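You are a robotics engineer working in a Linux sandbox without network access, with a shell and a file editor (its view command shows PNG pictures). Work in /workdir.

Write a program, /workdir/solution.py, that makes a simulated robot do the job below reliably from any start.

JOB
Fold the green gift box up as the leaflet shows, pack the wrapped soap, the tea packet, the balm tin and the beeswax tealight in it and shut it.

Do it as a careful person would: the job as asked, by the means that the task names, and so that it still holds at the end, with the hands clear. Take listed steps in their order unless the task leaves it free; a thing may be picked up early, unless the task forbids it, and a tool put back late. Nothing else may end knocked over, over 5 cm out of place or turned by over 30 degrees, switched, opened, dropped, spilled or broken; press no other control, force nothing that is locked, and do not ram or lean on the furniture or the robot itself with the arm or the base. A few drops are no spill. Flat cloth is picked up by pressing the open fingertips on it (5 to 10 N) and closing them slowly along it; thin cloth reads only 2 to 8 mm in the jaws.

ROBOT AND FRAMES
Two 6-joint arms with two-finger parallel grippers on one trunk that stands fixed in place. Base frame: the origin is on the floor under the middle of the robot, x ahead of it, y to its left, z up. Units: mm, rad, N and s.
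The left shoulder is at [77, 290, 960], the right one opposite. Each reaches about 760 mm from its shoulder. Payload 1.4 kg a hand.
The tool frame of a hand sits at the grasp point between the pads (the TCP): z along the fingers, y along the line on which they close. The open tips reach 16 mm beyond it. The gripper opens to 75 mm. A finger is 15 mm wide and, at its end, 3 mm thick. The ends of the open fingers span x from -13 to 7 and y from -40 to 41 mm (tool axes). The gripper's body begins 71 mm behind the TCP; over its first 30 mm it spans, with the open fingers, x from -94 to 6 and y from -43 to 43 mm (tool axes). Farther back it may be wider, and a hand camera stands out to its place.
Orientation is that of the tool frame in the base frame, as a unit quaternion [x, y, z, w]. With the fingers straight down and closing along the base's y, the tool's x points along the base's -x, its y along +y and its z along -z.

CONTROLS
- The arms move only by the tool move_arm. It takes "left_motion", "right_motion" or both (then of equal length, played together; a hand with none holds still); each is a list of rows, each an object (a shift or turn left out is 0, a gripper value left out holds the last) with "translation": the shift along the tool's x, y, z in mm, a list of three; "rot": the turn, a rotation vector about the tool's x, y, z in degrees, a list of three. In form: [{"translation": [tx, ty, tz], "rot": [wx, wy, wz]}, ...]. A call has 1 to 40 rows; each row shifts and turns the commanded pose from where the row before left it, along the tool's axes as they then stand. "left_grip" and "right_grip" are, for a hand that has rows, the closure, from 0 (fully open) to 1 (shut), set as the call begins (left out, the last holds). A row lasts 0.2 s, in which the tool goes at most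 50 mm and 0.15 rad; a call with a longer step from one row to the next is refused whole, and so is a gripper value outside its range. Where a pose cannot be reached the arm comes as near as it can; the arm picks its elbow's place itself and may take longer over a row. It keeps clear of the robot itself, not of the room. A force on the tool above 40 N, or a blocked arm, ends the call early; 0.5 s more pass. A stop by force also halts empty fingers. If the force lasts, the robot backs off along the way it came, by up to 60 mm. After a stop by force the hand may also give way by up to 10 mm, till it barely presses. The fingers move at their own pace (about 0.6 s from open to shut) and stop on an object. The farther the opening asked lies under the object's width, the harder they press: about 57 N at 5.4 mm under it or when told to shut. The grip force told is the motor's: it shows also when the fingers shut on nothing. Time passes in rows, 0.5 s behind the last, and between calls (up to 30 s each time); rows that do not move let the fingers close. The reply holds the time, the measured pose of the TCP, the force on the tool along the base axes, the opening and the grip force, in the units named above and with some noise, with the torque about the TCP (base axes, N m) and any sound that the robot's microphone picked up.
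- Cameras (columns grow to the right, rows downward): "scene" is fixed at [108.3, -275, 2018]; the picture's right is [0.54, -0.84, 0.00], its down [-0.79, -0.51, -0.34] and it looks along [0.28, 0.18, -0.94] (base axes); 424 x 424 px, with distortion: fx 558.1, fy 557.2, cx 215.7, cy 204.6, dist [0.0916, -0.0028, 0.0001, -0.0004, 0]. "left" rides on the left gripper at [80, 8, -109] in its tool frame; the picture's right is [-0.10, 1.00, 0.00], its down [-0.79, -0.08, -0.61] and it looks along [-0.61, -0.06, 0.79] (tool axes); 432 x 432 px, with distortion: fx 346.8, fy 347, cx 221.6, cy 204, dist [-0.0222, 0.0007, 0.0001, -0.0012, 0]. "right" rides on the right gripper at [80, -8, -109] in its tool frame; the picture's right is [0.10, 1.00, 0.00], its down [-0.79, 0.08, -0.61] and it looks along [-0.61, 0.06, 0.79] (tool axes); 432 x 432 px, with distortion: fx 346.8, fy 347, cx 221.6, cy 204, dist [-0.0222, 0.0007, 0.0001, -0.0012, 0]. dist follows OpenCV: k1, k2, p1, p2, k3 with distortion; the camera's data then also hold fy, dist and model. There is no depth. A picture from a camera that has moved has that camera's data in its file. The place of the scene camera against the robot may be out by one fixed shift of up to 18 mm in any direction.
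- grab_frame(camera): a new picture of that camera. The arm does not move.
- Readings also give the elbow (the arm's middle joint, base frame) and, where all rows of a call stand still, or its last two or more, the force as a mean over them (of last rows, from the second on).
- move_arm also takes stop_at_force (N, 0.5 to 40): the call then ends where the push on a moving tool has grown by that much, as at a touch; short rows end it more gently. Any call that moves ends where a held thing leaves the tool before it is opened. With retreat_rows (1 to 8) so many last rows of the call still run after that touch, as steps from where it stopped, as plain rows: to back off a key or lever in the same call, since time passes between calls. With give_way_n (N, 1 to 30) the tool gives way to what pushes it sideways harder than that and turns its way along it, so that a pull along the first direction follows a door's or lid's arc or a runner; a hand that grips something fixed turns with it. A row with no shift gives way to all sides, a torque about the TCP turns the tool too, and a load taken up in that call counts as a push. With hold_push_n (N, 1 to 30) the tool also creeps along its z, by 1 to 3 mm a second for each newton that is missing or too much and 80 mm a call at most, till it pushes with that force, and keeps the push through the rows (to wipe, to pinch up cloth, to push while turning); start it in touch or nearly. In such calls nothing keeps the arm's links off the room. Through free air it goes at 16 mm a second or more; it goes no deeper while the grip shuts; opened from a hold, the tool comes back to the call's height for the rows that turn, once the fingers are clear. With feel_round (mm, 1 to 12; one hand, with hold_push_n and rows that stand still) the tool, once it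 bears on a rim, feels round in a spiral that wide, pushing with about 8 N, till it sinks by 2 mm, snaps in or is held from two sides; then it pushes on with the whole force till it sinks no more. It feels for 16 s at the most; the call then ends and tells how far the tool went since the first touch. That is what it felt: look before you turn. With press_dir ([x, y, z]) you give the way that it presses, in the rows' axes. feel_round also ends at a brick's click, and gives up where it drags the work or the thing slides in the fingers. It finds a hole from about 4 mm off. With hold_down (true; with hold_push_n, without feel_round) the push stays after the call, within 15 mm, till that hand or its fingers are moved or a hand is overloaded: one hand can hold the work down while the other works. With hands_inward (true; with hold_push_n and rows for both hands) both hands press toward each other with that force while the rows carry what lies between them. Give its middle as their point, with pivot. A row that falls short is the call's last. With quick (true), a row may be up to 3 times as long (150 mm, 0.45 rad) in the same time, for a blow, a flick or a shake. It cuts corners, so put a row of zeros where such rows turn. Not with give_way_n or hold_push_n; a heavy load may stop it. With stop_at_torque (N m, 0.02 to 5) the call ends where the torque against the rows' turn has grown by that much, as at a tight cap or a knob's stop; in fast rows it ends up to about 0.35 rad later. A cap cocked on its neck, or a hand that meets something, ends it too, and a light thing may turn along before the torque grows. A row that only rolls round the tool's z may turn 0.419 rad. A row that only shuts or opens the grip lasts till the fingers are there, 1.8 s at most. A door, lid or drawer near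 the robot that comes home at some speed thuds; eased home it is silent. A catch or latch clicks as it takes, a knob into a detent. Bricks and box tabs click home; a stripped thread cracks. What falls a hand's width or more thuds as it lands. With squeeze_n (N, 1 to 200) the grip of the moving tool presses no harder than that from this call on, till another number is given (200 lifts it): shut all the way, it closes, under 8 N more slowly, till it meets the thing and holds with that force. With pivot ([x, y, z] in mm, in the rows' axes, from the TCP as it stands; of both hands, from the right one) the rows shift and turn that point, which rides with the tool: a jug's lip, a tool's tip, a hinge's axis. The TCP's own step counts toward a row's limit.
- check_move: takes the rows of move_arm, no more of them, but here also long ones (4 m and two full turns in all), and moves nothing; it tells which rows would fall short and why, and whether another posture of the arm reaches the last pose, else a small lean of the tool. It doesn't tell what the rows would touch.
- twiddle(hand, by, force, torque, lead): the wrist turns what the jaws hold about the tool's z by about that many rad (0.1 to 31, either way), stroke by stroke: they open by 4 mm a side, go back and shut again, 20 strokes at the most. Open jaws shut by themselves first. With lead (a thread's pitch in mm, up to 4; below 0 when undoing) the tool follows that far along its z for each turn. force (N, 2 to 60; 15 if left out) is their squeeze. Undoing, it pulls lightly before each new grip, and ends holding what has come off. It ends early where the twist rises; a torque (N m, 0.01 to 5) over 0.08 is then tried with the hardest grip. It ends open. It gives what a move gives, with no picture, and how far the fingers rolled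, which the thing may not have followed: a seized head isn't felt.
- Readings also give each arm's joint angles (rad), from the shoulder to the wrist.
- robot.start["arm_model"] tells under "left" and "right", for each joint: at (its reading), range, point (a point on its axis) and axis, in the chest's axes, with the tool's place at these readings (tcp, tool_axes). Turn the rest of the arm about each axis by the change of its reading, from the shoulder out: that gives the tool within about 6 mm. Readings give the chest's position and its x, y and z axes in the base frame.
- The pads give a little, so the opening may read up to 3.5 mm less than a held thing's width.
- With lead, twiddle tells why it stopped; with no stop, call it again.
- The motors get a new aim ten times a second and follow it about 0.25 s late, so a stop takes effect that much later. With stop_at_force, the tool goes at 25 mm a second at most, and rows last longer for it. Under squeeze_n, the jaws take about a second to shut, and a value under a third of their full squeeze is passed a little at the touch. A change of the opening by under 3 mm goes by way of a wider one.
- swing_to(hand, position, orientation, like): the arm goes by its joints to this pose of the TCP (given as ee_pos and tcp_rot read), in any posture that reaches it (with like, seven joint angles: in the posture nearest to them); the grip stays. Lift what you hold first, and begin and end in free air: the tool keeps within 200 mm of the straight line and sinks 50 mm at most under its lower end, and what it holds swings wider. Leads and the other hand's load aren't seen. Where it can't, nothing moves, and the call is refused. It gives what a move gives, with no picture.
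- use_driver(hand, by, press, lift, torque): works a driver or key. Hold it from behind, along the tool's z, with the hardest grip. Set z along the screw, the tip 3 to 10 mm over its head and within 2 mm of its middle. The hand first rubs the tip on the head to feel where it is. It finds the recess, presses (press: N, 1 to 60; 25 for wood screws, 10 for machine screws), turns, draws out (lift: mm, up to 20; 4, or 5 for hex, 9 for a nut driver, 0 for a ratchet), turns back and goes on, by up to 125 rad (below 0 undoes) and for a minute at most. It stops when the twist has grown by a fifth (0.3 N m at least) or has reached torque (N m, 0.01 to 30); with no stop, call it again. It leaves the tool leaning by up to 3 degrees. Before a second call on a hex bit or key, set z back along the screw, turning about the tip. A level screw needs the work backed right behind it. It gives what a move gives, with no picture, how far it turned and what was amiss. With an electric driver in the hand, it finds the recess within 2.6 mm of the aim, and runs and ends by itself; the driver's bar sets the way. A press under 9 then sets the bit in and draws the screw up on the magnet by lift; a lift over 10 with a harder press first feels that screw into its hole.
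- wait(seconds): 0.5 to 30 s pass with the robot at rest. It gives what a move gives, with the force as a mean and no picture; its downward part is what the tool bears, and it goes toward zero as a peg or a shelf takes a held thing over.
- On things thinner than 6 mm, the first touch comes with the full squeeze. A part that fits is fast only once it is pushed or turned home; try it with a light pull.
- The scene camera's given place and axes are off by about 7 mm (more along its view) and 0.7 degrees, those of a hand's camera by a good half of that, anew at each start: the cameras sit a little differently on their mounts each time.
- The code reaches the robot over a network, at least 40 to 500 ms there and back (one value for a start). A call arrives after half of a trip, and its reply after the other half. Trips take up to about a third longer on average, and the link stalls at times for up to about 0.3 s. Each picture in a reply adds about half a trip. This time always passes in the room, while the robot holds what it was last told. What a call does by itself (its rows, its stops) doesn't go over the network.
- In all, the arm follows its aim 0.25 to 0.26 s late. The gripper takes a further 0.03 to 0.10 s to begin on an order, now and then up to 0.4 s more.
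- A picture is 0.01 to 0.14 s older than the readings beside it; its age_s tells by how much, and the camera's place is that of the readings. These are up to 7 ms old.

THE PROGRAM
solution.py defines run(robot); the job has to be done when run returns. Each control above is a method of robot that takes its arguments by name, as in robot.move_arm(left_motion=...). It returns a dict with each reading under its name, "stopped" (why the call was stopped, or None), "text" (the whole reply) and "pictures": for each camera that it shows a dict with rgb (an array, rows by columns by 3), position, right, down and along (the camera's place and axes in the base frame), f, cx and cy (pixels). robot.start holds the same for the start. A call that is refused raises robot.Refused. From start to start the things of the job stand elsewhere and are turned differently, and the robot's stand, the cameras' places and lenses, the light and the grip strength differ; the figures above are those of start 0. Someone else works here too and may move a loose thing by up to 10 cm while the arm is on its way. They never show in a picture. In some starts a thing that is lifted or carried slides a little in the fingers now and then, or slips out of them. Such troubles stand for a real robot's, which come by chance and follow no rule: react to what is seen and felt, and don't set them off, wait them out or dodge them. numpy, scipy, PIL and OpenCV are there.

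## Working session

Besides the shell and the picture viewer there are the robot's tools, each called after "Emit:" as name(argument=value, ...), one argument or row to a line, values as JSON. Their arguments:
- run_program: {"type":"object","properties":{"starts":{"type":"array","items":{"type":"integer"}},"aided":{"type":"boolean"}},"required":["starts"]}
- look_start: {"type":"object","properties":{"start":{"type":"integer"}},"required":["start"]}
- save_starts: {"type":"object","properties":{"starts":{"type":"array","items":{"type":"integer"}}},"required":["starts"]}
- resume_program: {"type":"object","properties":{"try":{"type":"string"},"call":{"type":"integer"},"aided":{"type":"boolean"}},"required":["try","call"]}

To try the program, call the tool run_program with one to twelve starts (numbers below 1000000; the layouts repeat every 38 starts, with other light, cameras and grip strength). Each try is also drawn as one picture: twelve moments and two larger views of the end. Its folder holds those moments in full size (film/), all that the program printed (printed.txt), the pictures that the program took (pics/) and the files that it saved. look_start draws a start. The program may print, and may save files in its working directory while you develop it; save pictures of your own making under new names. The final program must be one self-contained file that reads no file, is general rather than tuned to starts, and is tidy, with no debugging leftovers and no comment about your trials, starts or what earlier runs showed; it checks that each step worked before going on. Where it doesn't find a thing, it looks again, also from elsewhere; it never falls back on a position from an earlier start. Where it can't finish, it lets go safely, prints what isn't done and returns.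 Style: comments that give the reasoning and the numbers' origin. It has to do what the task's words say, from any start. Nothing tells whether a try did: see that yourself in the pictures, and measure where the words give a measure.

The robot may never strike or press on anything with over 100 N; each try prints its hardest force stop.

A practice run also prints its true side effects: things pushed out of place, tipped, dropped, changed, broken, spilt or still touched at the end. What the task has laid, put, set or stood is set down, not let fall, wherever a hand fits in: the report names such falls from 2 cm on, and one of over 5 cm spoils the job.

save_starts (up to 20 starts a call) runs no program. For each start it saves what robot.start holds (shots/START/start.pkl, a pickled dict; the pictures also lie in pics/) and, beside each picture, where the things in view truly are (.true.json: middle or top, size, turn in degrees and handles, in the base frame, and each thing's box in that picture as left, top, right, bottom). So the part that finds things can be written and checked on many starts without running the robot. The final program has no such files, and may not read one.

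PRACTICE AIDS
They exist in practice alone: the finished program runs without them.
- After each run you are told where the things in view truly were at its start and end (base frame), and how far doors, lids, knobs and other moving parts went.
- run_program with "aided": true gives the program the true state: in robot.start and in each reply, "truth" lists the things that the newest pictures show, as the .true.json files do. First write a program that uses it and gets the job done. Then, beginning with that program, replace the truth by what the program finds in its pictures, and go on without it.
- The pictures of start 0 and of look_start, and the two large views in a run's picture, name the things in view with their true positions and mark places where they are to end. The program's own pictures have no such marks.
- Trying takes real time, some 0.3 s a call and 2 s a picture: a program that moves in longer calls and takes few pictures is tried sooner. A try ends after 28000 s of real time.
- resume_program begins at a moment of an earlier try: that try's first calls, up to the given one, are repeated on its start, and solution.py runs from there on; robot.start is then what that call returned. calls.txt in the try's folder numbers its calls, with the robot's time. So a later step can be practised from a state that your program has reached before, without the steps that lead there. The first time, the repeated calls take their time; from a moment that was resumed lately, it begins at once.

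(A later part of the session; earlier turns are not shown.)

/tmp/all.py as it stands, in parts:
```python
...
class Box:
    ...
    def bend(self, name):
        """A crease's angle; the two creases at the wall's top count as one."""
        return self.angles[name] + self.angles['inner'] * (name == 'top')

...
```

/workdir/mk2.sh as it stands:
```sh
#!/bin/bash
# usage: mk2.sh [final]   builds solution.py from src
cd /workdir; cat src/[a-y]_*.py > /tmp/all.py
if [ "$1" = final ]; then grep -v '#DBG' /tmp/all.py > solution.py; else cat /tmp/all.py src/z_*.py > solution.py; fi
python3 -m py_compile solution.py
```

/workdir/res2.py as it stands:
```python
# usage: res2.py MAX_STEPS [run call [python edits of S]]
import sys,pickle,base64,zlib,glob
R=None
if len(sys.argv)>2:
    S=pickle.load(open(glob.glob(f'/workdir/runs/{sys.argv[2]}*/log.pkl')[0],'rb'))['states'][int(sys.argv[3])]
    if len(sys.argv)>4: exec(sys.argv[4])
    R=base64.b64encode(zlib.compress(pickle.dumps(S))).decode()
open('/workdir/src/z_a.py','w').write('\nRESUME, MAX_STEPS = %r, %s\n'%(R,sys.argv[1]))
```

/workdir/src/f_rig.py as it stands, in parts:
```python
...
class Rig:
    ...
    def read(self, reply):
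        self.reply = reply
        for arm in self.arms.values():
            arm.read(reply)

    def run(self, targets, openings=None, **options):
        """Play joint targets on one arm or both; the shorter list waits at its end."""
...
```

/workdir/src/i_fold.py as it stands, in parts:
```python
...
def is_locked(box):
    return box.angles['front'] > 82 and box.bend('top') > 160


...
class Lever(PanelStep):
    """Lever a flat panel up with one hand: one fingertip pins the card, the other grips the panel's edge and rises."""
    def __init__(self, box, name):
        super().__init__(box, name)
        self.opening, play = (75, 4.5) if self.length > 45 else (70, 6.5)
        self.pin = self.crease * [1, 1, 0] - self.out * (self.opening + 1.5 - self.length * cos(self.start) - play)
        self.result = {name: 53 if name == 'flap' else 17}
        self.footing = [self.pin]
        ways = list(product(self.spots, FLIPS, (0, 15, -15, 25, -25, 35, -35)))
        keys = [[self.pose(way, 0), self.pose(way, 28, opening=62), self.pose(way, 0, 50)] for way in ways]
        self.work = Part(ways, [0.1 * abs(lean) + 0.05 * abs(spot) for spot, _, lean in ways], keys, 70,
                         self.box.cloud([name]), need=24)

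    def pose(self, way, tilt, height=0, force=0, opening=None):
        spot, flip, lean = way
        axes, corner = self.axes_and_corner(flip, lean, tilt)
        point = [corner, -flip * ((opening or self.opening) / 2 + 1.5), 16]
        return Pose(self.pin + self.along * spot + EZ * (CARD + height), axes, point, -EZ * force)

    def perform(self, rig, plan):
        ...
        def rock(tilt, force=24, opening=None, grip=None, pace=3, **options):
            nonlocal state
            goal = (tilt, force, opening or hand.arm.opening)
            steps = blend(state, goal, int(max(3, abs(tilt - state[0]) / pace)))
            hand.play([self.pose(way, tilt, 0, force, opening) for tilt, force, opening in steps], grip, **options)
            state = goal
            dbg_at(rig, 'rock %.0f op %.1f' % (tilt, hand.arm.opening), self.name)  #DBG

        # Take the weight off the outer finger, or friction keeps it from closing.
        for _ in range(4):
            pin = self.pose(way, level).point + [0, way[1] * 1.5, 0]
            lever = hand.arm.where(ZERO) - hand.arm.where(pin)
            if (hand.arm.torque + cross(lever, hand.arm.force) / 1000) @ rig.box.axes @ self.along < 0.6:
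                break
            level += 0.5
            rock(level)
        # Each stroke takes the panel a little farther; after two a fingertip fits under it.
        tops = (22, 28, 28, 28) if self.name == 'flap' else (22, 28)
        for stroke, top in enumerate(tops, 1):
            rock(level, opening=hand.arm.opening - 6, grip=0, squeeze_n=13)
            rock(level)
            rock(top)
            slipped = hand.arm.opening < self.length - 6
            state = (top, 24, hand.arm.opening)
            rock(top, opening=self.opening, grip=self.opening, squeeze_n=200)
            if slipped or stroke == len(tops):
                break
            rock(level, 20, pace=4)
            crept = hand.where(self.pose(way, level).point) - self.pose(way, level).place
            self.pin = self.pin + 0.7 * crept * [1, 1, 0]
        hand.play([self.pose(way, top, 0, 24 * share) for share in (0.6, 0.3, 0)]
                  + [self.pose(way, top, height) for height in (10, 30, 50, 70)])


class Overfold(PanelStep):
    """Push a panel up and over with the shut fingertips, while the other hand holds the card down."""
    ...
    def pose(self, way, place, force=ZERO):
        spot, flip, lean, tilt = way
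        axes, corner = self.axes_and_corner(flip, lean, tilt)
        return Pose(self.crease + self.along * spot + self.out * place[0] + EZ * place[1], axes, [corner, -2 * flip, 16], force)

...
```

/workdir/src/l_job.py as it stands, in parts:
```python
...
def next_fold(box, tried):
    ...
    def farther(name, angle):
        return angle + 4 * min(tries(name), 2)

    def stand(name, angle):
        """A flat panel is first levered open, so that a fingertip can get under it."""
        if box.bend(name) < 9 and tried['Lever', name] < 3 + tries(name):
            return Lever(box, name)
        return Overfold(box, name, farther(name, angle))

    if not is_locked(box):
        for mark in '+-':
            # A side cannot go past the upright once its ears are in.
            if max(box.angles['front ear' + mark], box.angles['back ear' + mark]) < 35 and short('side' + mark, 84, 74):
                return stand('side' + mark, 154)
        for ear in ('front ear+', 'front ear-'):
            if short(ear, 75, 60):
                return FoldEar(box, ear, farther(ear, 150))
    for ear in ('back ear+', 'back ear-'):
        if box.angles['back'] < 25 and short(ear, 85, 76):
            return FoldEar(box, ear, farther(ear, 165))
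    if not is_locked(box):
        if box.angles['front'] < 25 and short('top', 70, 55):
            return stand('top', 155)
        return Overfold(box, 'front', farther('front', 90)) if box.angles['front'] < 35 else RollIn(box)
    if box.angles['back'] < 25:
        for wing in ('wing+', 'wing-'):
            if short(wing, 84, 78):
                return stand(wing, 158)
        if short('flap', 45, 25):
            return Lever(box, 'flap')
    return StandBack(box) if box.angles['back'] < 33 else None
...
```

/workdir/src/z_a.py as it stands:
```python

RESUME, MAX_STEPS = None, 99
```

```bash
cd /workdir; for r in 024 025 026 027 028 029 030 031 032 033; do echo == $r; grep -E "edge tip|lift tip|box |tilted|opened" runs/${r}_start19/printed.txt | grep -E "top|front " | head -9 | cut -c1-130; done 2>/dev/null | head -70; sed -n 78,92p dev/skills.py | cut -c1-330
```

```text
== 024
== 025
== 026
== 027
== 028
== 029
== 030
  223 tilted in -13/2 out 53/20 tilt 16.0 op 67.5 M -0.25 front -0.0 top 14.0 inner 13.3
  228 tilted in -14/-1 out 48/19 tilt 17.5 op 64.4 M -0.33 front -0.0 top 14.8 inner 14.5
  241 tilted in -10/2 out 52/20 tilt 16.0 op 63.8 M -0.23 front -0.0 top 13.5 inner 13.1
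  246 tilted in -11/-1 out 45/17 tilt 17.6 op 58.8 M -0.28 front -0.2 top 13.6 inner 13.4
  259 tilted in -12/1 out 51/20 tilt 16.4 op 65.0 M -0.25 front -0.0 top 13.9 inner 13.5
  264 tilted in -13/-0 out 48/19 tilt 17.8 op 64.1 M -0.26 front -0.1 top 14.7 inner 14.4
288 box [ 399. -171.] 8.0 0 top 89 side+ 74 fear+ 85 bear+ 86 side- 85 fear- 85 bear- 77
  300 tilted in -14/2 out 48/21 tilt 16.3 op 64.6 M -0.28 front 24.2 top 98.9 inner 1.5
  305 tilted in -13/3 out 46/22 tilt 18.2 op 62.2 M -0.31 front 33.3 top 94.5 inner 1.4
== 031
  318 tilted in -15/1 out 51/19 tilt 15.3 op 68.6 M -0.29 front -0.0 top 13.8 inner 13.2
  323 tilted in -15/-2 out 50/19 tilt 17.4 op 67.9 M -0.28 front 0.0 top 16.1 inner 14.9
  336 tilted in -14/2 out 51/21 tilt 15.7 op 67.6 M -0.22 front -0.0 top 14.7 inner 12.3
  341 tilted in -14/0 out 48/20 tilt 17.7 op 65.0 M -0.27 front -0.0 top 16.3 inner 13.8
344 box [ 401. -174.] 7.0 0 top 2 side+ 76 fear+ 85 bear+ 85 side- 86 fear- 84 bear- 77
  352 tilted in -15/1 out 51/20 tilt 16.0 op 67.8 M -0.28 front -0.0 top 15.3 inner 12.7
  357 tilted in -14/-1 out 49/20 tilt 18.3 op 66.6 M -0.33 front -0.0 top 17.6 inner 14.2
360 box [ 401. -174.] 7.0 0 top 3 side+ 76 fear+ 85 bear+ 85 side- 86 fear- 84 bear- 77
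385 box [ 400. -123.] 5.0 0 front 5 top 40 side+ 76 fear+ 84 bear+ 85 side- 86 fear- 84 bear- 76
== 032
== 033
  224 edge tip [56.  -7.7] front -0.0 top -0.0 inner -0.0 [398.0, -169.0, 731.0]
  225 lift tip [28.3 41.2] front -0.0 top 49.3 inner 15.0 [399.0, -168.0, 731.0]
243 box [ 399. -168.] 8.0 0 top 88 side+ 74 fear+ 85 bear+ 86 side- 84 fear- 85 bear- 77
  251 edge tip [52.1  0.4] front -0.0 top 88.1 inner 1.5 [399.0, -168.0, 731.0]
  252 lift tip [41.4 25.8] front 31.1 top 88.1 inner 1.5 [398.0, -166.0, 731.0]
267 box [ 398. -166.] 8.0 0 front 51 top 71 side+ 75 fear+ 85 bear+ 86 side- 84 fear- 85 bear- 77
  287 opened O 6/47 I -18/48 op 24.6 front 84.2 top 96.9 inner 3.1 fear+ 106.8 fear- 89.7 back -0.0 []
290 box [ 400. -158.] 9.0 0 front 52 top 89 side+ 76 fear+ 85 bear+ 85 side- 87 fear- 85 bear- 77
    def where():
        p,R=A.pose();v=p+R@W(pre,o,EZ)[3]-c;return np.array([v@u,v[2]])
    def say(tag): print('  %d'%b.n,tag,'tip',where(),b.angs(*kin),b.T().get('green gift box',{}).get('centre'))
    w=c+k*o[0]+u*L-t;u2=u+k*(w@k)/(w@u)
    rad=lambda th:u2*np.cos(th*D)+EZ*np.sin(th*D);tan=lambda th:rad(th+90)
    press(b,OTHER[h],t,R);b.travel(h,*W(pre+[0,50],o),g=1);b.grab(h);b.go(h,*W(pre+[0,4],o),step=12);b.settle(h,W(pre+[0,3],o),2.5)
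    if t0<7:
        top=55 if name=='top' else 40
        for attempt in range(3):
            b.play(h,[W([L+10,z],o) for z in(1,-1,-3)]+[W([L+x,-1.5],o,-EZ*4-u2*f) for x,f in((10,0),(7,1),(4,2),(1,2),(1,4),(1,H),(1,H))]);x=where()[0];say('edge')
            up=lambda th:W(tip(th,1.5)+[x-L-1,0],o,-rad(th)*H+tan(th)*V*min(1,th/12))
            b.play(h,[up(th) for th in np.arange(0,top+1,4.)]+[up(top)]);v=where()-[x-L-1,0];say('lift');ok=abs(np.linalg.norm(v)-L)<6
            b.play(h,[W(tip(top,1.5)+[x-L-1,0],o,tan(top)*V*f-rad(top)*H*f*f) for f in(.6,.3,0)]+[W(tip(top,1.5)+[dx,0],o) for dx in(10,22)]+b.line(h,*W([L+12,3],o),10,W(tip(top,1.5)+[22,0],o)))
            b.settle(h,W([L+12,2],o),2);say('back')
            if ok: break
```

```bash
cd /workdir; sed -n '/^ *264 tilted/,/^288 box/p' runs/030_start19/printed.txt | cut -c1-140 | head -14; echo; sed -n '/^360 box/,/^385 box/p' runs/031_start19/printed.txt | cut -c1-140 | head -24; for r in runs/0[12]*/printed.txt; do n=$(grep -c -E "lift tip" $r); [ $n -gt 0 ] && echo $r && grep -E "edge tip|lift tip" $r | cut -c1-80 | head -8; done | head -60
```

```text
  264 tilted in -13/-0 out 48/19 tilt 17.8 op 64.1 M -0.26 front -0.1 top 14.7 inner 14.4
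267 box [ 398. -171.] 8.0 0 side+ 76 fear+ 85 bear+ 86 side- 87 fear- 84 bear- 77
pair right [14.7 24.6 72.1] (0, -1, 30, -10) [ 0. 95.  3.] pitch 10
  hold [ 2.5 -1.1 17.6]
  touch 7.6047242744056405 top 0.7
  276 aim [44.4 37.3] tip 46 39 front 11.9 top 12.4 inner 11.4
  277 aim [25.4 51.8] tip 28 53 front 8.4 top 40.4 inner 14.5
  278 aim [-5.8 43.9] tip -8 47 front 5.9 top 91.7 inner 11.1
  279 aim [-27.   35.1] tip -29 32 front 3.9 top 127.8 inner 10.2
  285 aim [-39.3  20.5] tip -43 19 front 0.3 top 151.3 inner 7.1
288 box [ 399. -171.] 8.0 0 top 89 side+ 74 fear+ 85 bear+ 86 side- 85 fear- 85 bear- 77

360 box [ 401. -174.] 7.0 0 top 3 side+ 76 fear+ 85 bear+ 85 side- 86 fear- 84 bear- 77
pair right [17.3 13.6 13.8] (0, -1, 30, -20) [-0. 20.  3.] pitch 25
363 STOPPED stopped in row 13 (left hand): the arm was blocked (hand on something outside); the commanded pose is now the measured one
  hold [ 1.4 -1.   3.9]
  touch 8.304218102906004 top 2.6
  371 aim [44.4 36.1] tip 38 39 front 12.3 top 14.9 inner 10.1
  372 aim [25.4 50.7] tip 23 56 front 18.0 top 21.8 inner 14.0
  374 aim [-5.8 43.9] tip -10 36 front 6.9 top 65.4 inner 10.2
  376 aim [-27.   35.1] tip -29 20 front 10.6 top 72.0 inner 7.3
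  382 aim [-39.3  20.5] tip -39 22 front 10.0 top 63.2 inner 4.9
385 box [ 400. -123.] 5.0 0 front 5 top 40 side+ 76 fear+ 84 bear+ 85 side- 86 fear- 84 bear- 76
```

```bash
cd /workdir; python3 - <<'E'
def sub(f,a,b):
    s=open('src/'+f).read(); assert s.count(a)==1,(f,a,s.count(a)); open('src/'+f,'w').write(s.replace(a,b))
sub('i_fold.py','''        # Each stroke takes the panel a little farther; after two a fingertip fits under it.
        tops = (22, 28, 28, 28) if self.name == 'flap' else (22, 28)
        for stroke, top in enumerate(tops, 1):''','''        for stroke, top in enumerate(self.tops, 1):''')
sub('i_fold.py',"stroke == len(tops)","stroke == len(self.tops)")
sub('i_fold.py',"""        self.footing = [self.pin]
""","""        self.footing = [self.pin]
        # The hand's tilt in each stroke. Two take a panel far enough for a fingertip to fit under
        # it; at the wall's top two creases share the bend, which must then be twice as large.
        self.tops = {'flap': (22, 28, 28, 28), 'top': (42, 48)}.get(name, (22, 28))
""")
sub('i_fold.py',"self.pose(way, 28, opening=62)","self.pose(way, self.tops[-1], opening=62)")
sub('l_job.py','''    if not is_locked(box):
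        for mark in '+-':''','''    if not is_locked(box):
        # There is room to lever the inner wall's edge off the table only while the sides lie flat.
        if box.bend('top') < 9 and max(box.angles['side+'], box.angles['side-']) < 30 and tried['Lever', 'top'] < 3:
            return Lever(box, 'top')
        for mark in '+-':''')
sub('l_job.py',"return stand('top', 155)","return Overfold(box, 'top', farther('top', 155))")
E
python3 res2.py 99; ./mk2.sh;  python3 /tmp/dry.py 055 4 | cut -c1-130 | tail; python3 -c "
import pickle,glob
print(list(pickle.load(open(glob.glob('runs/056*/log.pkl')[0],'rb'))['states']))"
```

```text
39 plan Lever top -12 ('right', (0, -1, 15), None)
39 plan Lever top -12 ('right', (0, -1, 15), None)
51 plan Lever side+ -17 ('right', (35, 1, 15), None)
51 best place [ 370. -150.] -15 4 value 21 of 119 112
51 shift ((14.0), 'left', ((-45, 150, 3.0), 0), ((0, -30, 3.0), 44)) to [ 370. -150.  730.] -15.000000000000002
61 plan Lever side+ 4 ('right', (0, -1, 0), None)
73 plan Overfold side+ 3 ('right', (0, -1, 30, -10), ((-45, 0, 3.0), 183))
88 plan Lever side- 3 ('right', (0, 1, -25), None)
100 end  cpu 48
rows 533 pics 15
[37, 87, 115, 145, 169, 198, 228, 258, 281, 301, 324, 331, 340, 364, 386]
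```

```bash
cd /workdir; sed -i "s/'top': (42, 48)/'top': (36, 42)/; s/self.box.cloud(\[name\]), need=24)/self.box.cloud([name]), need=15 if name == 'top' else 24)/" src/i_fold.py; sed -i "s/dbg_at(rig, 'rock %.0f op %.1f' % (tilt, hand.arm.opening), self.name)/dbg_at(rig, 'rock %.0f op %.1f pin %s' % (tilt, hand.arm.opening, hand.where(self.pose(way, 0, opening=hand.arm.opening).point) - self.pose(way, 0).place), self.name, *['inner'] * (self.name == 'top'))/" src/i_fold.py; python3 res2.py 1 056 37; ./mk2.sh;  python3 /tmp/dry.py 056:37 1 | cut -c1-130 | tail
```

```text
39 plan Lever top 6 ('right', (0, -1, 15), None)
51 end  cpu 1
rows 82 pics 3
```

Emit:
resume_program(
  try="056_start19",
  call=37,
  aided=true,
)

```text
start 19: the program ran to its end; ended at 136 s after 20 calls; force stops 0; side effects: none; picture: runs/058_start19/film.png
truly, at the start (base frame, mm): green gift box middle [396.0, -121.0, 731.0], turned 9.0 degrees; wrapped soap middle [287.0, 224.0, 739.0], turned -91.0 degrees; green gift box inside top [395.0, -120.0, 733.0], turned 9.0 degrees; tea packet middle [340.0, 333.0, 739.0], turned -2.0 degrees; balm tin middle [415.0, 407.0, 739.0], turned -110.0 degrees; beeswax tealight middle [462.0, 180.0, 738.0], turned -125.0 degrees; green gift box left back ear middle [272.0, -47.0, 731.0], turned to 0.0 degrees (shut 90.0, open 0.0); green gift box left lid wing middle [268.0, 46.0, 731.0], turned to 0.0 degrees (shut 90.0, open 0.0); green gift box lid flap middle [354.0, 142.0, 731.0], turned to 0.0 degrees (shut 90.0, open 0.0); green gift box back wall middle [381.0, -29.0, 731.0], turned to -0.0 degrees (shut 90.0, open 0.0); green gift box lid middle [367.0, 59.0, 731.0], turned to -0.0 degrees (shut 90.0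, open 0.0); green gift box left side middle [286.0, -139.0, 731.0], turned to 0.0 degrees (shut 90.0, open 0.0); green gift box right lid wing middle [466.0, 77.0, 731.0], turned to 0.0 degrees (shut 90.0, open 0.0); green gift box left front ear middle [301.0, -232.0, 731.0], turned to -0.0 degrees (shut 90.0, open 0.0); green gift box right back ear middle [491.0, -12.0, 731.0], turned to 0.0 degrees (shut 90.0, open 0.0); mould tube middle [302.0, 520.0, 772.0], turned -90.0 degrees
truly, at the end (base frame, mm): green gift box middle [395.0, -123.0, 732.0], turned 9.0 degrees; wrapped soap middle [287.0, 224.0, 739.0], turned -91.0 degrees; green gift box inside top [395.0, -121.0, 733.0], turned 9.0 degrees; tea packet middle [340.0, 333.0, 739.0], turned -2.0 degrees; balm tin middle [415.0, 407.0, 739.0], turned -110.0 degrees; beeswax tealight middle [462.0, 180.0, 738.0], turned -125.0 degrees; green gift box left back ear middle [271.0, -48.0, 732.0], turned to 0.0 degrees (shut 90.0, open 0.0); green gift box left side middle [285.0, -140.0, 732.0], turned to 0.0 degrees (shut 90.0, open 0.0); green gift box inner wall middle [418.0, -268.0, 741.0], turned to 9.8 degrees (shut 90.0, open 0.0); green gift box left front ear middle [300.0, -234.0, 732.0], turned to 0.5 degrees (shut 90.0, open 0.0); green gift box wall top middle [414.0, -243.0, 732.0], turned to 9.5 degrees (shut 90.0, open 0.0); green gift box front wall middle [410.0, -215.0, 732.0], turned to -0.2 degrees (shut 90.0, open 0.0); green gift box back wall middle [381.0, -30.0, 732.0], turned to 0.0 degrees (shut 90.0, open 0.0); green gift box left lid wing middle [267.0, 45.0, 732.0], turned to 0.0 degrees (shut 90.0, open 0.0); green gift box lid middle [367.0, 58.0, 732.0], turned to 0.0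 degrees (shut 90.0, open 0.0); green gift box right front ear middle [520.0, -199.0, 732.0], turned to 0.1 degrees (shut 90.0, open 0.0)
truly, parts that move: green gift box left back ear turns from 90 (shut) to 0 (open) degrees: 0 at the start, 0 to 0 on the way, 0 at the end; green gift box left lid wing turns from 90 (shut) to 0 (open) degrees: 0 at the start, 0 to 0 on the way, 0 at the end; green gift box lid flap turns from 90 (shut) to 0 (open) degrees: 0 at the start, 0 to 0 on the way, 0 at the end; green gift box back wall turns from 90 (shut) to 0 (open) degrees: -0 at the start, -0 to -0 on the way, 0 at the end; green gift box lid turns from 90 (shut) to 0 (open) degrees: -0 at the start, -0 to -0 on the way, 0 at the end; green gift box left side turns from 90 (shut) to 0 (open) degrees: 0 at the start, 0 to 0 on the way, 0 at the end; green gift box right lid wing turns from 90 (shut) to 0 (open) degrees: 0 at the start, 0 to 0 on the way, 0 at the end; green gift box left front ear turns from 90 (shut) to 0 (open) degrees: -0 at the start, -0 to 0.5 on the way, 0.5 at the end
39 plan Lever top 6 ('right', (0, -1, 15), None)
57 box 0.78 [ 414. -117.] 9 top 14 inner 5 | off [19.  6.] 0 top=10 inner=10
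57 end top 10 inner 10 cpu 2
```

```bash
cd /workdir; cat runs/058*/lines.txt
```

```text
39   state 39 cpu 0
39 plan Lever top 6 ('right', (0, -1, 15), None)
41   confirm 0.69 [ 0.3 -0.2  0. ] -0.1 81
45   rock -3 op 68.3 pin [-3.7 -2.4 -0.5] | top 0 inner -0
46   rock -3 op 68.3 pin [-3.7 -2.4 -0.5] | top 0 inner -0
47   rock 36 op 52.1 pin [ -0.7 -10.9   0.6] | top 12 inner 3
48   rock 36 op 74.2 pin [ -0.9 -10.5   0.3] | top 9 inner 2
49   rock -3 op 74.9 pin [ -0.9 -10.9   0.2] | top 9 inner 2
50   rock -3 op 56.8 pin [-3.1 -6.8 -0.9] | top 9 inner 2
51   rock -3 op 54.8 pin [-3.2 -7.  -0.6] | top 9 inner 3
52   rock 42 op 47.4 pin [  0.3 -11.2   0.7] | top 29 inner 32
53   rock 42 op 74.1 pin [ -0.3 -10.3  -0.1] | top 10 inner 10
57 box 0.78 [ 414. -117.] 9 top 14 inner 5 | off [19.  6.] 0 top=10 inner=10
57   state 55 cpu 2
57 end top 10 inner 10 cpu 2
```

```bash
cd /workdir; awk '{print $2}' /tmp/mem.log | sort -n | tail -3; grep -E "^07:3[0-9]" /tmp/mem.log | awk 'NR%4==0' | tr '\n' ';'; echo; tail -12 /tmp/mem.log | tr '\n' ';'; python3 res2.py 99; ./mk2.sh; /usr/bin/time -v python3 /tmp/dry.py start 2>&1 | grep -E "Maximum res|User time|rows|Error" 
```

```text
1002
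1002
1003
07:31:08 715 3271;07:32:28 364 3622;07:33:48 348 3638;07:35:08 272 3715;07:36:28 272 3714;07:37:48 273 3713;07:39:08 273 3713;
08:00:10 363 3624;08:00:30 362 3624;08:00:50 365 3621;08:01:10 363 3623;08:01:30 410 3576;08:01:50 410 3576;08:02:10 408 3578;08:02:30 438 3548;08:02:50 434 3552;08:03:10 434 3552;08:03:30 364 3622;08:03:50 355 3631;
```

```bash
cd /workdir; cat > /tmp/rss.py <<'E'
import resource,subprocess,sys
r=subprocess.run(['python3','/tmp/dry.py','start'],capture_output=True,text=True);print(r.stdout[-600:],r.stderr[-600:]);u=resource.getrusage(resource.RUSAGE_CHILDREN);print(u.ru_maxrss/1000,u.ru_utime)
E
timeout 500 python3 /tmp/rss.py; awk '$2>500' /tmp/mem.log | awk 'NR%6==0' | head -30 | tr '\n' ';'; ps aux --sort=-rss | head -4 | cut -c1-150
```

```text
12 coarse [ 396. -121.  730.] 9 80000
38 calibrated 0.90 20 2 tips
38 gift soap [] None None
38 gift tea packet ['0.30+-0.00', '0.20+-0.00', '0.19+-0.00'] None None
38 gift tealight ['0.37+0.08', '0.41+0.15', '0.20+-0.00'] [342.5 448.  730. ] 0
38 gift balm tin ['0.23+0.11', '0.23+-0.03'] None None
38 end  cpu 14
 Traceback (most recent call last):
  File "/tmp/dry.py", line 53, in <module>
    run(Fake());print('rows',LOG.get('rows'),'pics',LOG.get('pics'))
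    ~~~^^^^^^^^
  File "solution.py", line 2845, in run
  File "solution.py", line 2714, in run
  File "solution.py", line 2701, in do_job
  File "solution.py", line 2865, in advance
  File "solution.py", line 2675, in advance
KeyError: 'tea packet'

302.888 14.552471
07:27:47 1003 2984;07:29:48 1001 2985;07:47:09 561 3425;USER       PID %CPU %MEM    VSZ   RSS TTY      STAT START   TIME COMMAND
root         1  0.3  0.3  68356 14092 ?        S<Ll Dec21   1:59 /process_api --firecracker-init --addr 0.0.0.0:2024 --max-ws-buffer-size 32768 --bloc
agent      445  0.0  0.1   6204  5248 ?        Ss   Dec21   0:01 bash /dev/fd/3
```

Emit:
run_program(
  starts=[0,1,2,3,4,5,7,11,16,30],
  aided=true,
)

```text
start 0: the program ran to its end; ended at 1057 s after 363 calls; force stops 0; side effects: none; picture: runs/059_start0/film.png
truly, at the start (base frame, mm): green gift box middle [480.0, -285.0, 731.0], turned 0.0 degrees; wrapped soap middle [619.0, 116.0, 739.0], turned 119.0 degrees; green gift box inside top [480.0, -283.0, 733.0], turned 0.0 degrees; tea packet middle [498.0, 197.0, 739.0], turned -25.0 degrees; balm tin middle [387.0, 161.0, 739.0], turned -88.0 degrees; beeswax tealight middle [537.0, 82.0, 738.0], turned -22.0 degrees; green gift box left back ear middle [368.0, -193.0, 731.0], turned to 0.0 degrees (shut 90.0, open 0.0); green gift box left lid wing middle [378.0, -101.0, 731.0], turned to 0.0 degrees (shut 90.0, open 0.0); green gift box left side middle [368.0, -286.0, 731.0], turned to -0.0 degrees (shut 90.0, open 0.0); green gift box lid flap middle [477.0, -19.0, 731.0], turned to 0.0 degrees (shut 90.0, open 0.0); mould tube middle [452.0, 370.0, 772.0], turned -90.0 degrees; green gift box back wall middle [479.0, -191.0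, 731.0], turned to -0.0 degrees (shut 90.0, open 0.0); green gift box lid middle [478.0, -103.0, 731.0], turned to -0.0 degrees (shut 90.0, open 0.0); green gift box left front ear middle [369.0, -381.0, 731.0], turned to -0.0 degrees (shut 90.0, open 0.0); mould tube middle [537.0, 370.0, 772.0], turned -90.0 degrees; mould tube middle [452.0, 445.0, 772.0], turned -90.0 degrees
truly, at the end (base frame, mm): green gift box middle [514.0, -189.0, 732.0], turned -17.0 degrees; wrapped soap middle [629.0, 254.0, 739.0], turned -180.0 degrees; green gift box inside top [514.0, -187.0, 733.0], turned -17.0 degrees; tea packet middle [498.0, 197.0, 739.0], turned -25.0 degrees; balm tin middle [387.0, 161.0, 739.0], turned -88.0 degrees; beeswax tealight middle [526.0, 288.0, 738.0], turned 97.0 degrees; mould tube middle [452.0, 370.0, 772.0], turned -90.0 degrees; green gift box left front ear middle [438.0, -237.0, 758.0], turned to 85.7 degrees (shut 90.0, open 0.0); mould tube middle [452.0, 445.0, 772.0], turned -90.0 degrees; green gift box inner wall middle [470.0, -331.0, 740.0], turned to 1.5 degrees (shut 90.0, open 0.0); green gift box wall top middle [478.0, -305.0, 733.0], turned to 13.6 degrees (shut 90.0, open 0.0); green gift box left side middle [430.0, -163.0, 756.0], turned to 86.8 degrees (shut 90.0, open 0.0); green gift box front wall middle [486.0, -279.0, 732.0], turned to 0.5 degrees (shut 90.0, open 0.0); mould tube middle [537.0, 370.0, 772.0], turned -90.0 degrees; green gift box right front ear middle [550.0, -272.0, 758.0], turned to 84.7 degrees (shut 90.0, open 0.0); mould tube middle [537.0, 445.0, 772.0], turned -90.0 degrees
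truly, parts that move: green gift box left back ear turns from 90 (shut) to 0 (open) degrees: 0 at the start, -33.9 to 0.4 on the way, -15.1 at the end; green gift box left lid wing turns from 90 (shut) to 0 (open) degrees: 0 at the start, 0 to 0.6 on the way, 0.6 at the end; green gift box left side turns from 90 (shut) to 0 (open) degrees: -0 at the start, -0 to 148.5 on the way, 86.8 at the end; green gift box lid flap turns from 90 (shut) to 0 (open) degrees: 0 at the start, 0 to 0.2 on the way, 0.2 at the end; green gift box back wall turns from 90 (shut) to 0 (open) degrees: -0 at the start, -3.4 to 0.7 on the way, -0 at the end; green gift box lid turns from 90 (shut) to 0 (open) degrees: -0 at the start, -0.1 to 2.4 on the way, 0 at the end; green gift box left front ear turns from 90 (shut) to 0 (open) degrees: -0 at the start, -34 to 152.7 on the way, 85.7 at the end; green gift box inner wall turns from 90 (shut) to 0 (open) degrees: -0 at the start, -0.7 to 16.6 on the way, 1.5 at the end
ble: there is no way to move the tea packet
332 box 0.89 [ 512. -194.] -18  | off [-2. -5.] -1 inner=2
332 plan FoldEar back ear+ -40 (None, None, None)
332 best place [391.   0.] 0 4 value 43 of 161 40
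Trouble: there is no way to move the tea packet
335 box 0.88 [ 512. -194.] -18  | off [-2. -5.] -1 inner=2
335 plan FoldEar back ear+ -40 (None, None, None)
335 best place [391.   0.] 0 4 value 43 of 161 40
Trouble: there is no way to move the tea packet
338 box 0.88 [ 512. -194.] -18  | off [-2. -5.] -1 inner=2
338 plan FoldEar back ear+ -40 (None, None, None)
338 best place [391.   0.] 0 4 value 43 of 161 39
Trouble: there is no way to move the tea packet
341 box 0.88 [ 513. -194.] -18  | off [-1. -5.] -1 inner=2
341 plan FoldEar back ear+ -40 (None, None, None)
341 best place [391.   0.] 0 4 value 43 of 161 39
Trouble: there is no way to move the tea packet
344 box 0.89 [ 513. -194.] -18  | off [-1. -5.] -1 top=14
344 plan FoldEar back ear+ -40 (None, None, None)
344 best place [391.   0.] 0 4 value 43 of 161 39
Trouble: there is no way to move the tea packet
347 box 0.89 [ 512. -195.] -18  | off [-2. -6.] -1 top=14 inner=2
347 plan FoldEar back ear+ -40 (None, None, None)
347 best place [391.   0.] 0 4 value 43 of 161 39
Trouble: there is no way to move the tea packet
350 box 0.89 [ 512. -194.] -18  | off [-2. -5.] -1 top=14
350 plan FoldEar back ear+ -40 (None, None, None)
350 best place [391.   0.] 0 4 value 43 of 161 39
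Trouble: there is no way to move the tea packet
353 box 0.88 [ 512. -194.] -18  | off [-2. -5.] -1 top=14 inner=2
353 plan FoldEar back ear+ -40 (None, None, None)
353 best place [391.   0.] 0 4 value 43 of 160 40
Trouble: there is no way to move the tea packet
356 box 0.89 [ 512. -194.] -18  | off [-2. -5.] -1 top=14 inner=2
356 plan FoldEar back ear+ -40 (None, None, None)
356 best place [391.   0.] 0 4 value 43 of 161 39
Trouble: there is no way to move the tea packet
359 box 0.87 [ 513. -194.] -18  | off [-1. -5.] -1 top=14 inner=2
359 plan FoldEar back ear+ -40 (None, None, None)
359 best place [391.   0.] 0 4 value 43 of 161 39
Trouble: there is no way to move the tea packet
362 box 0.89 [ 513. -195.] -18  | off [-1. -6.] -1 top=14 inner=2
362 plan FoldEar back ear+ -40 (None, None, None)
362 best place [391.   0.] 0 4 value 43 of 161 39
Trouble: there is no way to move the tea packet
Not done: there is no way to move the tea packet
363 end top 14 side+ 87 side- 87 front ear+ 85 front ear- 86 back ear+ -13 back ear- -15 cpu 296

start 1: the program ran to its end; ended at 2139 s after 909 calls; force stops 2, the hardest at 40 N; side effects: sampler balm on the floor; picture: runs/059_start1/film.png
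truly, at the start (base frame, mm): green gift box middle [502.0, -274.0, 731.0], turned 8.0 degrees; wrapped soap middle [524.0, 108.0, 739.0], turned -61.0 degrees; green gift box inside top [502.0, -272.0, 733.0], turned 8.0 degrees; tea packet middle [604.0, 319.0, 739.0], turned -101.0 degrees; balm tin middle [389.0, 166.0, 739.0], turned -170.0 degrees; beeswax tealight middle [610.0, 92.0, 738.0], turned -51.0 degrees; mould tube middle [452.0, 495.0, 772.0], turned -90.0 degrees; mould tube middle [452.0, 420.0, 772.0], turned -90.0 degrees; green gift box left back ear middle [380.0, -196.0, 731.0], turned to 0.0 degrees (shut 90.0, open 0.0); green gift box left side middle [392.0, -288.0, 731.0], turned to 0.0 degrees (shut 90.0, open 0.0); green gift box left lid wing middle [378.0, -103.0, 731.0], turned to 0.0 degrees (shut 90.0, open 0.0); mould tube middle [537.0, 495.0, 772.0], turned -90.0 degrees; green gift box back wall middle [490.0, -181.0, 731.0], turned to -0.0 degrees (shut 90.0, open 0.0); mould tube middle [537.0, 420.0, 772.0], turned -90.0 degrees; pouring pan middle [422.0, 700.0, 737.0], turned -90.0 degrees; green gift box lid middle [478.0, -93.0, 731.0], turned to -0.0 degrees (shut 90.0, open 0.0)
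truly, at the end (base frame, mm): green gift box middle [387.0, 15.0, 732.0], turned 4.0 degrees; wrapped soap middle [604.0, 230.0, 739.0], turned 0.0 degrees; green gift box inside top [387.0, 17.0, 733.0], turned 4.0 degrees; tea packet middle [604.0, 319.0, 739.0], turned -101.0 degrees; beeswax tealight middle [531.0, 332.0, 738.0], turned 9.0 degrees; green gift box lid flap middle [368.0, 280.0, 732.0], turned to 0.6 degrees (shut 90.0, open 0.0); green gift box left lid wing middle [274.0, 193.0, 732.0], turned to 0.5 degrees (shut 90.0, open 0.0); mould tube middle [452.0, 420.0, 772.0], turned -90.0 degrees; green gift box lid middle [374.0, 197.0, 731.0], turned to 0.0 degrees (shut 90.0, open 0.0); mould tube middle [452.0, 495.0, 772.0], turned -90.0 degrees; green gift box right lid wing middle [473.0, 207.0, 738.0], turned to 19.2 degrees (shut 90.0, open 0.0); green gift box left back ear middle [323.0, 76.0, 757.0], turned to 90.7 degrees (shut 90.0, open 0.0); green gift box back wall middle [380.0, 108.0, 732.0], turned to -0.0 degrees (shut 90.0, open 0.0); mould tube middle [537.0, 420.0, 772.0], turned -90.0 degrees; green gift box wall top middle [391.0, -51.0, 781.0], turned to 84.8 degrees (shut 90.0, open 0.0); green gift box right back ear middle [441.0, 86.0, 756.0], turned to 86.3 degrees (shut 90.0, open 0.0)
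truly, parts that move: green gift box left back ear turns from 90 (shut) to 0 (open) degrees: 0 at the start, -45.7 to 164 on the way, 90.7 at the end; green gift box left side turns from 90 (shut) to 0 (open) degrees: 0 at the start, 0 to 152.4 on the way, 88.9 at the end; green gift box left lid wing turns from 90 (shut) to 0 (open) degrees: 0 at the start, 0 to 0.6 on the way, 0.5 at the end; green gift box back wall turns from 90 (shut) to 0 (open) degrees: -0 at the start, -1.9 to 2.4 on the way, -0 at the end; green gift box lid turns from 90 (shut) to 0 (open) degrees: -0 at the start, -0.2 to 1.5 on the way, 0 at the end; green gift box left front ear turns from 90 (shut) to 0 (open) degrees: -0 at the start, -50.1 to 150.1 on the way, 89.6 at the end; green gift box inner wall turns from 90 (shut) to 0 (open) degrees: -0 at the start, -0 to 109.6 on the way, 94.3 at the end; green gift box wall top turns from 90 (shut) to 0 (open) degrees: -0 at the start, -0 to 140.4 on the way, 84.8 at the end
0 3 value -2 of 192 75
575 carry balm tin 15 right 0 [385.  190.5] -> [ 613. -261.] 0
577 gift balm tin [] None None
580 gift balm tin [] None None
583 gift balm tin [] None None
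595 gift balm tin [] None None
608 gift balm tin ['0.11+-0.04'] None None
Trouble: the balm tin was not found
612 box 0.59 [395.  12.] 4  | off [ 8. -3.] -0 front=89 top=85 inner=94 front ear-=90 back ear+=86 back ear-=91
625 gift balm tin [] None None
638 gift balm tin ['0.10+-0.05'] None None
Trouble: the balm tin was not found
642 box 0.60 [395.  12.] 4  | off [ 8. -3.] -0 front=89 top=85 inner=94 front ear-=90
655 gift balm tin [] None None
668 gift balm tin ['0.10+-0.05'] None None
Trouble: the balm tin was not found
672 box 0.60 [394.  12.] 4  | off [ 7. -3.] -0 front=89 top=85 inner=94 front ear-=90 back ear-=91
685 gift balm tin [] None None
698 gift balm tin ['0.11+-0.03'] None None
Trouble: the balm tin was not found
702 box 0.61 [394.  12.] 4  | off [ 7. -3.] -0 front=89 top=85 inner=94 front ear-=90
715 gift balm tin [] None None
728 gift balm tin ['0.11+-0.04'] None None
Trouble: the balm tin was not found
732 box 0.62 [394.  11.] 4  | off [ 7. -4.] -0 front=89 top=85 inner=94 front ear-=90
745 gift balm tin [] None None
758 gift balm tin ['0.11+-0.05'] None None
Trouble: the balm tin was not found
762 box 0.60 [394.  11.] 3  | off [ 7. -4.] -1 front=89 top=85 inner=94 front ear-=90
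775 gift balm tin [] None None
788 gift balm tin ['0.12+-0.04'] None None
Trouble: the balm tin was not found
792 box 0.58 [394.  11.] 3  | off [ 7. -4.] -1 front=89 top=85 inner=94 front ear-=90
805 gift balm tin [] None None
818 gift balm tin ['0.11+-0.04'] None None
Trouble: the balm tin was not found
822 box 0.59 [393.  11.] 3  | off [ 6. -4.] -1 front=89 top=85 inner=94 front ear-=90 back ear-=91
835 gift balm tin [] None None
848 gift balm tin ['0.11+-0.04'] None None
Trouble: the balm tin was not found
852 box 0.58 [393.  11.] 3  | off [ 6. -4.] -1 front=89 top=85 inner=94 front ear-=90 back ear-=91
865 gift balm tin [] None None
878 gift balm tin ['0.11+-0.04', '0.02+-0.01'] None None
Trouble: the balm tin was not found
882 box 0.59 [394.  11.] 3  | off [ 7. -4.] -1 front=89 top=85 inner=94 front ear-=90 back ear-=91
895 gift balm tin [] None None
908 gift balm tin ['0.11+-0.04'] None None
Trouble: the balm tin was not found
Not done: the balm tin was not found
909 end front 89 top 85 inner 94 side+ 90 side- 89 front ear+ 90 front ear- 90 back ear+ 86 back ear- 91 wing+ 19 cpu 266

start 2: the program ran to its end; ended at 2075 s after 898 calls; force stops 2, the hardest at 40 N; side effects: none; picture: runs/059_start2/film.png
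truly, at the start (base frame, mm): green gift box middle [429.0, -217.0, 731.0], turned -3.0 degrees; wrapped soap middle [378.0, 251.0, 739.0], turned -36.0 degrees; green gift box inside top [429.0, -215.0, 733.0], turned -3.0 degrees; tea packet middle [524.0, 181.0, 739.0], turned -124.0 degrees; balm tin middle [382.0, 125.0, 739.0], turned 4.0 degrees; beeswax tealight middle [482.0, 306.0, 738.0], turned 180.0 degrees; green gift box left back ear middle [324.0, -117.0, 731.0], turned to 0.0 degrees (shut 90.0, open 0.0); green gift box left lid wing middle [340.0, -26.0, 731.0], turned to 0.0 degrees (shut 90.0, open 0.0); green gift box left side middle [318.0, -210.0, 731.0], turned to -0.0 degrees (shut 90.0, open 0.0); green gift box back wall middle [435.0, -123.0, 731.0], turned to -0.0 degrees (shut 90.0, open 0.0); green gift box lid middle [440.0, -35.0, 731.0], turned to -0.0 degrees (shut 90.0, open 0.0); mould tube middle [402.0, 495.0, 772.0], turned -90.0 degrees; mould tube middle [402.0, 420.0, 772.0], turned -90.0 degrees; green gift box left front ear middle [313.0, -305.0, 731.0], turned to -0.0 degrees (shut 90.0, open 0.0); green gift box lid flap middle [445.0, 49.0, 731.0], turned to 0.0 degrees (shut 90.0, open 0.0); green gift box right back ear middle [546.0, -131.0, 731.0], turned to 0.0 degrees (shut 90.0, open 0.0)
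truly, at the end (base frame, mm): green gift box middle [464.0, -102.0, 732.0], turned 14.0 degrees; green gift box inside top [463.0, -100.0, 733.0], turned 14.0 degrees; tea packet middle [577.0, 284.0, 739.0], turned -137.0 degrees; balm tin middle [556.0, 369.0, 739.0], turned 20.0 degrees; beeswax tealight middle [590.0, -8.0, 738.0], turned -179.0 degrees; mould tube middle [402.0, 495.0, 772.0], turned -90.0 degrees; green gift box left front ear middle [424.0, -181.0, 757.0], turned to 86.2 degrees (shut 90.0, open 0.0); green gift box wall top middle [488.0, -202.0, 771.0], turned to 30.2 degrees (shut 90.0, open 0.0); green gift box lid flap middle [401.0, 157.0, 732.0], turned to 0.3 degrees (shut 90.0, open 0.0); green gift box inner wall middle [483.0, -180.0, 783.0], turned to 82.6 degrees (shut 90.0, open 0.0); green gift box left side middle [379.0, -123.0, 756.0], turned to 89.0 degrees (shut 90.0, open 0.0); mould tube middle [487.0, 495.0, 772.0], turned -90.0 degrees; green gift box front wall middle [484.0, -185.0, 750.0], turned to 48.3 degrees (shut 90.0, open 0.0); green gift box left lid wing middle [323.0, 54.0, 732.0], turned to 0.4 degrees (shut 90.0, open 0.0); green gift box lid middle [421.0, 75.0, 731.0], turned to 0.7 degrees (shut 90.0, open 0.0); green gift box left back ear middle [390.0, -51.0, 757.0], turned to 88.3 degrees (shut 90.0, open 0.0)
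truly, parts that move: green gift box left back ear turns from 90 (shut) to 0 (open) degrees: 0 at the start, -77 to 163.8 on the way, 88.3 at the end; green gift box left lid wing turns from 90 (shut) to 0 (open) degrees: 0 at the start, 0 to 0.4 on the way, 0.4 at the end; green gift box left side turns from 90 (shut) to 0 (open) degrees: -0 at the start, -0 to 160.4 on the way, 89 at the end; green gift box back wall turns from 90 (shut) to 0 (open) degrees: -0 at the start, -5.7 to 4.4 on the way, -0.9 at the end; green gift box lid turns from 90 (shut) to 0 (open) degrees: -0 at the start, -0.1 to 4.7 on the way, 0.7 at the end; green gift box left front ear turns from 90 (shut) to 0 (open) degrees: -0 at the start, -77 to 151.6 on the way, 86.2 at the end; green gift box lid flap turns from 90 (shut) to 0 (open) degrees: 0 at the start, -0.2 to 0.3 on the way, 0.3 at the end; green gift box right back ear turns from 90 (shut) to 0 (open) degrees: 0 at the start, -15.1 to 159.3 on the way, 88.5 at the end
 back ear- 86 | off [-4. -1.] -0 front=48 top=29 inner=83 side-=88 front ear+=83 front ear-=85 back ear-=82
790 plan RollIn front 1 ('right', (1, -15), ((0, 110, 3.0), 57))
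815 box 0.69 [358. 100.] -25 front 51 top 91 inner 15 side+ 82 side- 88 front ear+ 84 front ear- 92 | off [-4.  1.] 0 top=30 inner=84 front ear-=86
818 box 0.68 [358. 101.] -25 front 50 top 89 inner 17 side+ 83 side- 87 front ear+ 77 front ear- 92 | off [-4.  2.] 0 top=30 inner=84 front ear+=84 front ear-=86
821 box 0.65 [359.  99.] -25 front 51 top 87 inner 18 side+ 84 side- 87 front ear+ 81 front ear- 76 | off [-3.  0.] 0 top=30 inner=84 front ear+=84 front ear-=86
821 plan FoldEar back ear- -40 (None, None, None)
821 best place [ 463. -100.] 15 6 value 28 of 203 141
821 carry soap 14 left 1 [373.5 252. ] -> [623. 167.] 0
823 gift soap [] None None
826 gift soap [] None None
829 gift soap ['0.38+-0.03', '0.30+0.00'] None None
842 gift soap ['0.43+0.14', '0.23+0.00'] [416.5 409.5 730. ] 13
Trouble: there is no way to move the soap
846 box 0.60 [358.  99.] -25 front 44 inner 23 | off [-4.  0.] 0 front=52 top=30 inner=84 front ear-=86
846 plan FoldEar back ear- -35 ('left', (-1, -24, 10), ((0, 10, 3.0), 321))
846 best place [ 463. -100.] 15 6 value 32 of 202 139
846 carry tea packet 13 left 1 [520.  231.5] -> [623. 167.] 0
848 gift tea packet [] None None
851 gift tea packet ['0.51+0.43', '0.09+0.00', '0.31+0.02'] [575.  288.5 730. ] 44
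851 carry tea packet 14 left 1 [575.  288.5] -> [623. 167.] 0
853 gift tea packet ['0.39+0.03', '0.24+-0.00'] None None
856 gift tea packet ['0.60+0.54'] [573.5 288.5 730. ] 44
856 carry tea packet 14 left 1 [573.5 288.5] -> [623. 167.] 0
858 gift tea packet ['0.39+0.03', '0.29+-0.00'] None None
861 gift tea packet ['0.60+0.49'] [574.5 288.5 730. ] 44
861 shift ((14.0), 'left', ((45, 225, 3.0), 18), ((-45, 20, 3.0), 16)) to [ 463. -100.  730.] 14.999999999999993
873 box 0.72 [ 449. -132.] 12  | off [-3.  1.] 0 front=49 top=30 inner=83 front ear-=85
873 shift ((14.0), 'left', ((45, 225, 3.0), 47), ((-45, -30, 3.0), 54)) to [ 463. -100.  730.] 15.0
881 box 0.67 [468. -99.] 16  | off [-4.  1.] -0 top=30 inner=83 front ear-=85
881 plan FoldEar back ear- 6 ('right', (-1, -12, 25), ((0, 220, 3.0), 0))
897 box 0.72 [ 461. -103.] 14 inner 30 side- 88 back ear- 89 | off [-3. -1.] -0 top=30 inner=83 front ear-=86
Not done: the front does not stay folded
898 end front 48 top 30 inner 83 side+ 82 side- 89 front ear+ 82 front ear- 86 back ear+ 88 back ear- 88 cpu 526

start 3: the program ran to its end; ended at 1634 s after 684 calls; force stops 0; side effects: none; picture: runs/059_start3/film.png
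truly, at the start (base frame, mm): green gift box middle [334.0, -242.0, 731.0], turned 2.0 degrees; wrapped soap middle [422.0, 89.0, 739.0], turned 151.0 degrees; green gift box inside top [334.0, -240.0, 733.0], turned 2.0 degrees; tea packet middle [264.0, 150.0, 739.0], turned 35.0 degrees; balm tin middle [375.0, 215.0, 739.0], turned -152.0 degrees; beeswax tealight middle [328.0, 67.0, 738.0], turned -16.0 degrees; green gift box lid flap middle [325.0, 24.0, 731.0], turned to 0.0 degrees (shut 90.0, open 0.0); green gift box back wall middle [331.0, -148.0, 731.0], turned to -0.0 degrees (shut 90.0, open 0.0); green gift box left back ear middle [220.0, -152.0, 731.0], turned to 0.0 degrees (shut 90.0, open 0.0); green gift box left side middle [223.0, -246.0, 731.0], turned to -0.0 degrees (shut 90.0, open 0.0); green gift box lid middle [328.0, -60.0, 731.0], turned to -0.0 degrees (shut 90.0, open 0.0); green gift box left lid wing middle [228.0, -60.0, 731.0], turned to 0.0 degrees (shut 90.0, open 0.0); green gift box right back ear middle [442.0, -145.0, 731.0], turned to 0.0 degrees (shut 90.0, open 0.0); mould tube middle [302.0, 370.0, 772.0], turned -90.0 degrees; green gift box front wall middle [338.0, -335.0, 731.0], turned to -0.0 degrees (shut 90.0, open 0.0); green gift box right side middle [446.0, -238.0, 731.0], turned to 0.0 degrees (shut 90.0, open 0.0)
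truly, at the end (base frame, mm): green gift box middle [312.0, 1.0, 732.0], turned 0.0 degrees; green gift box inside top [312.0, 2.0, 733.0], turned 0.0 degrees; tea packet middle [287.0, 312.0, 739.0], turned -3.0 degrees; balm tin middle [526.0, 254.0, 739.0], turned -132.0 degrees; beeswax tealight middle [277.0, 354.0, 738.0], turned 81.0 degrees; mould tube middle [305.0, 377.0, 772.0], turned -94.0 degrees; mould tube middle [387.0, 370.0, 772.0], turned -90.0 degrees; mould tube middle [302.0, 445.0, 772.0], turned -90.0 degrees; green gift box lid flap middle [313.0, 266.0, 746.0], turned to 1.2 degrees (shut 90.0, open 0.0); mould tube middle [387.0, 445.0, 772.0], turned -90.0 degrees; green gift box lid middle [313.0, 183.0, 738.0], turned to 5.5 degrees (shut 90.0, open 0.0); green gift box left lid wing middle [213.0, 186.0, 738.0], turned to 0.5 degrees (shut 90.0, open 0.0); wick pin middle [532.0, 353.0, 800.0], turned -90.0 degrees; wick pin middle [532.0, 387.0, 800.0], turned -90.0 degrees; green gift box right lid wing middle [414.0, 185.0, 738.0], turned to 0.5 degrees (shut 90.0, open 0.0); green gift box wall top middle [312.0, -99.0, 774.0], turned to 28.8 degrees (shut 90.0, open 0.0)
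truly, parts that move: green gift box lid flap turns from 90 (shut) to 0 (open) degrees: 0 at the start, 0 to 1.2 on the way, 1.2 at the end; green gift box back wall turns from 90 (shut) to 0 (open) degrees: -0 at the start, -11 to 3.5 on the way, -0.1 at the end; green gift box left back ear turns from 90 (shut) to 0 (open) degrees: 0 at the start, -57.3 to 164.8 on the way, 92.4 at the end; green gift box left side turns from 90 (shut) to 0 (open) degrees: -0 at the start, -0 to 154.4 on the way, 87.7 at the end; green gift box lid turns from 90 (shut) to 0 (open) degrees: -0 at the start, -0.3 to 21.4 on the way, 5.5 at the end; green gift box left lid wing turns from 90 (shut) to 0 (open) degrees: 0 at the start, 0 to 0.6 on the way, 0.5 at the end; green gift box right back ear turns from 90 (shut) to 0 (open) degrees: 0 at the start, -26 to 158 on the way, 89.6 at the end; green gift box front wall turns from 90 (shut) to 0 (open) degrees: -0 at the start, -0.3 to 90.6 on the way, 52.2 at the end
n row 7 (right hand): the held thing left the tool; the commanded pose is now the measured one
Trouble: stopped in row 7 (right hand): the held thing left the tool
585 box 0.71 [318.  -3.] 0 front 51 top 90 inner 5 lid 3 side+ 87 side- 87 front ear+ 88 front ear- 90 | off [7. 0.] 0 top=16 inner=90 lid=6 front ear+=85 front ear-=85 wing-=0
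588 box 0.76 [318.  -2.] 0 front 51 top 90 inner 4 lid 4 side+ 86 side- 87 front ear+ 100 front ear- 76 | off [7. 1.] 0 top=16 inner=90 front ear+=85 front ear-=85 wing-=0
591 box 0.73 [318.  -1.] 0 front 51 top 88 inner 5 lid 4 side+ 86 side- 87 front ear+ 83 front ear- 84 | off [7. 2.] 0 top=16 inner=90 back ear-=92 wing-=0
591 plan RollIn front -3 ('right', (-1, 25), ((0, 110, 3.0), 2))
620 box 0.66 [319.   1.] 0 front 51 top 91 inner 14 side+ 86 side- 87 front ear+ 93 front ear- 87 | off [7. 0.] 0 top=26 inner=89 front ear+=85 wing-=0
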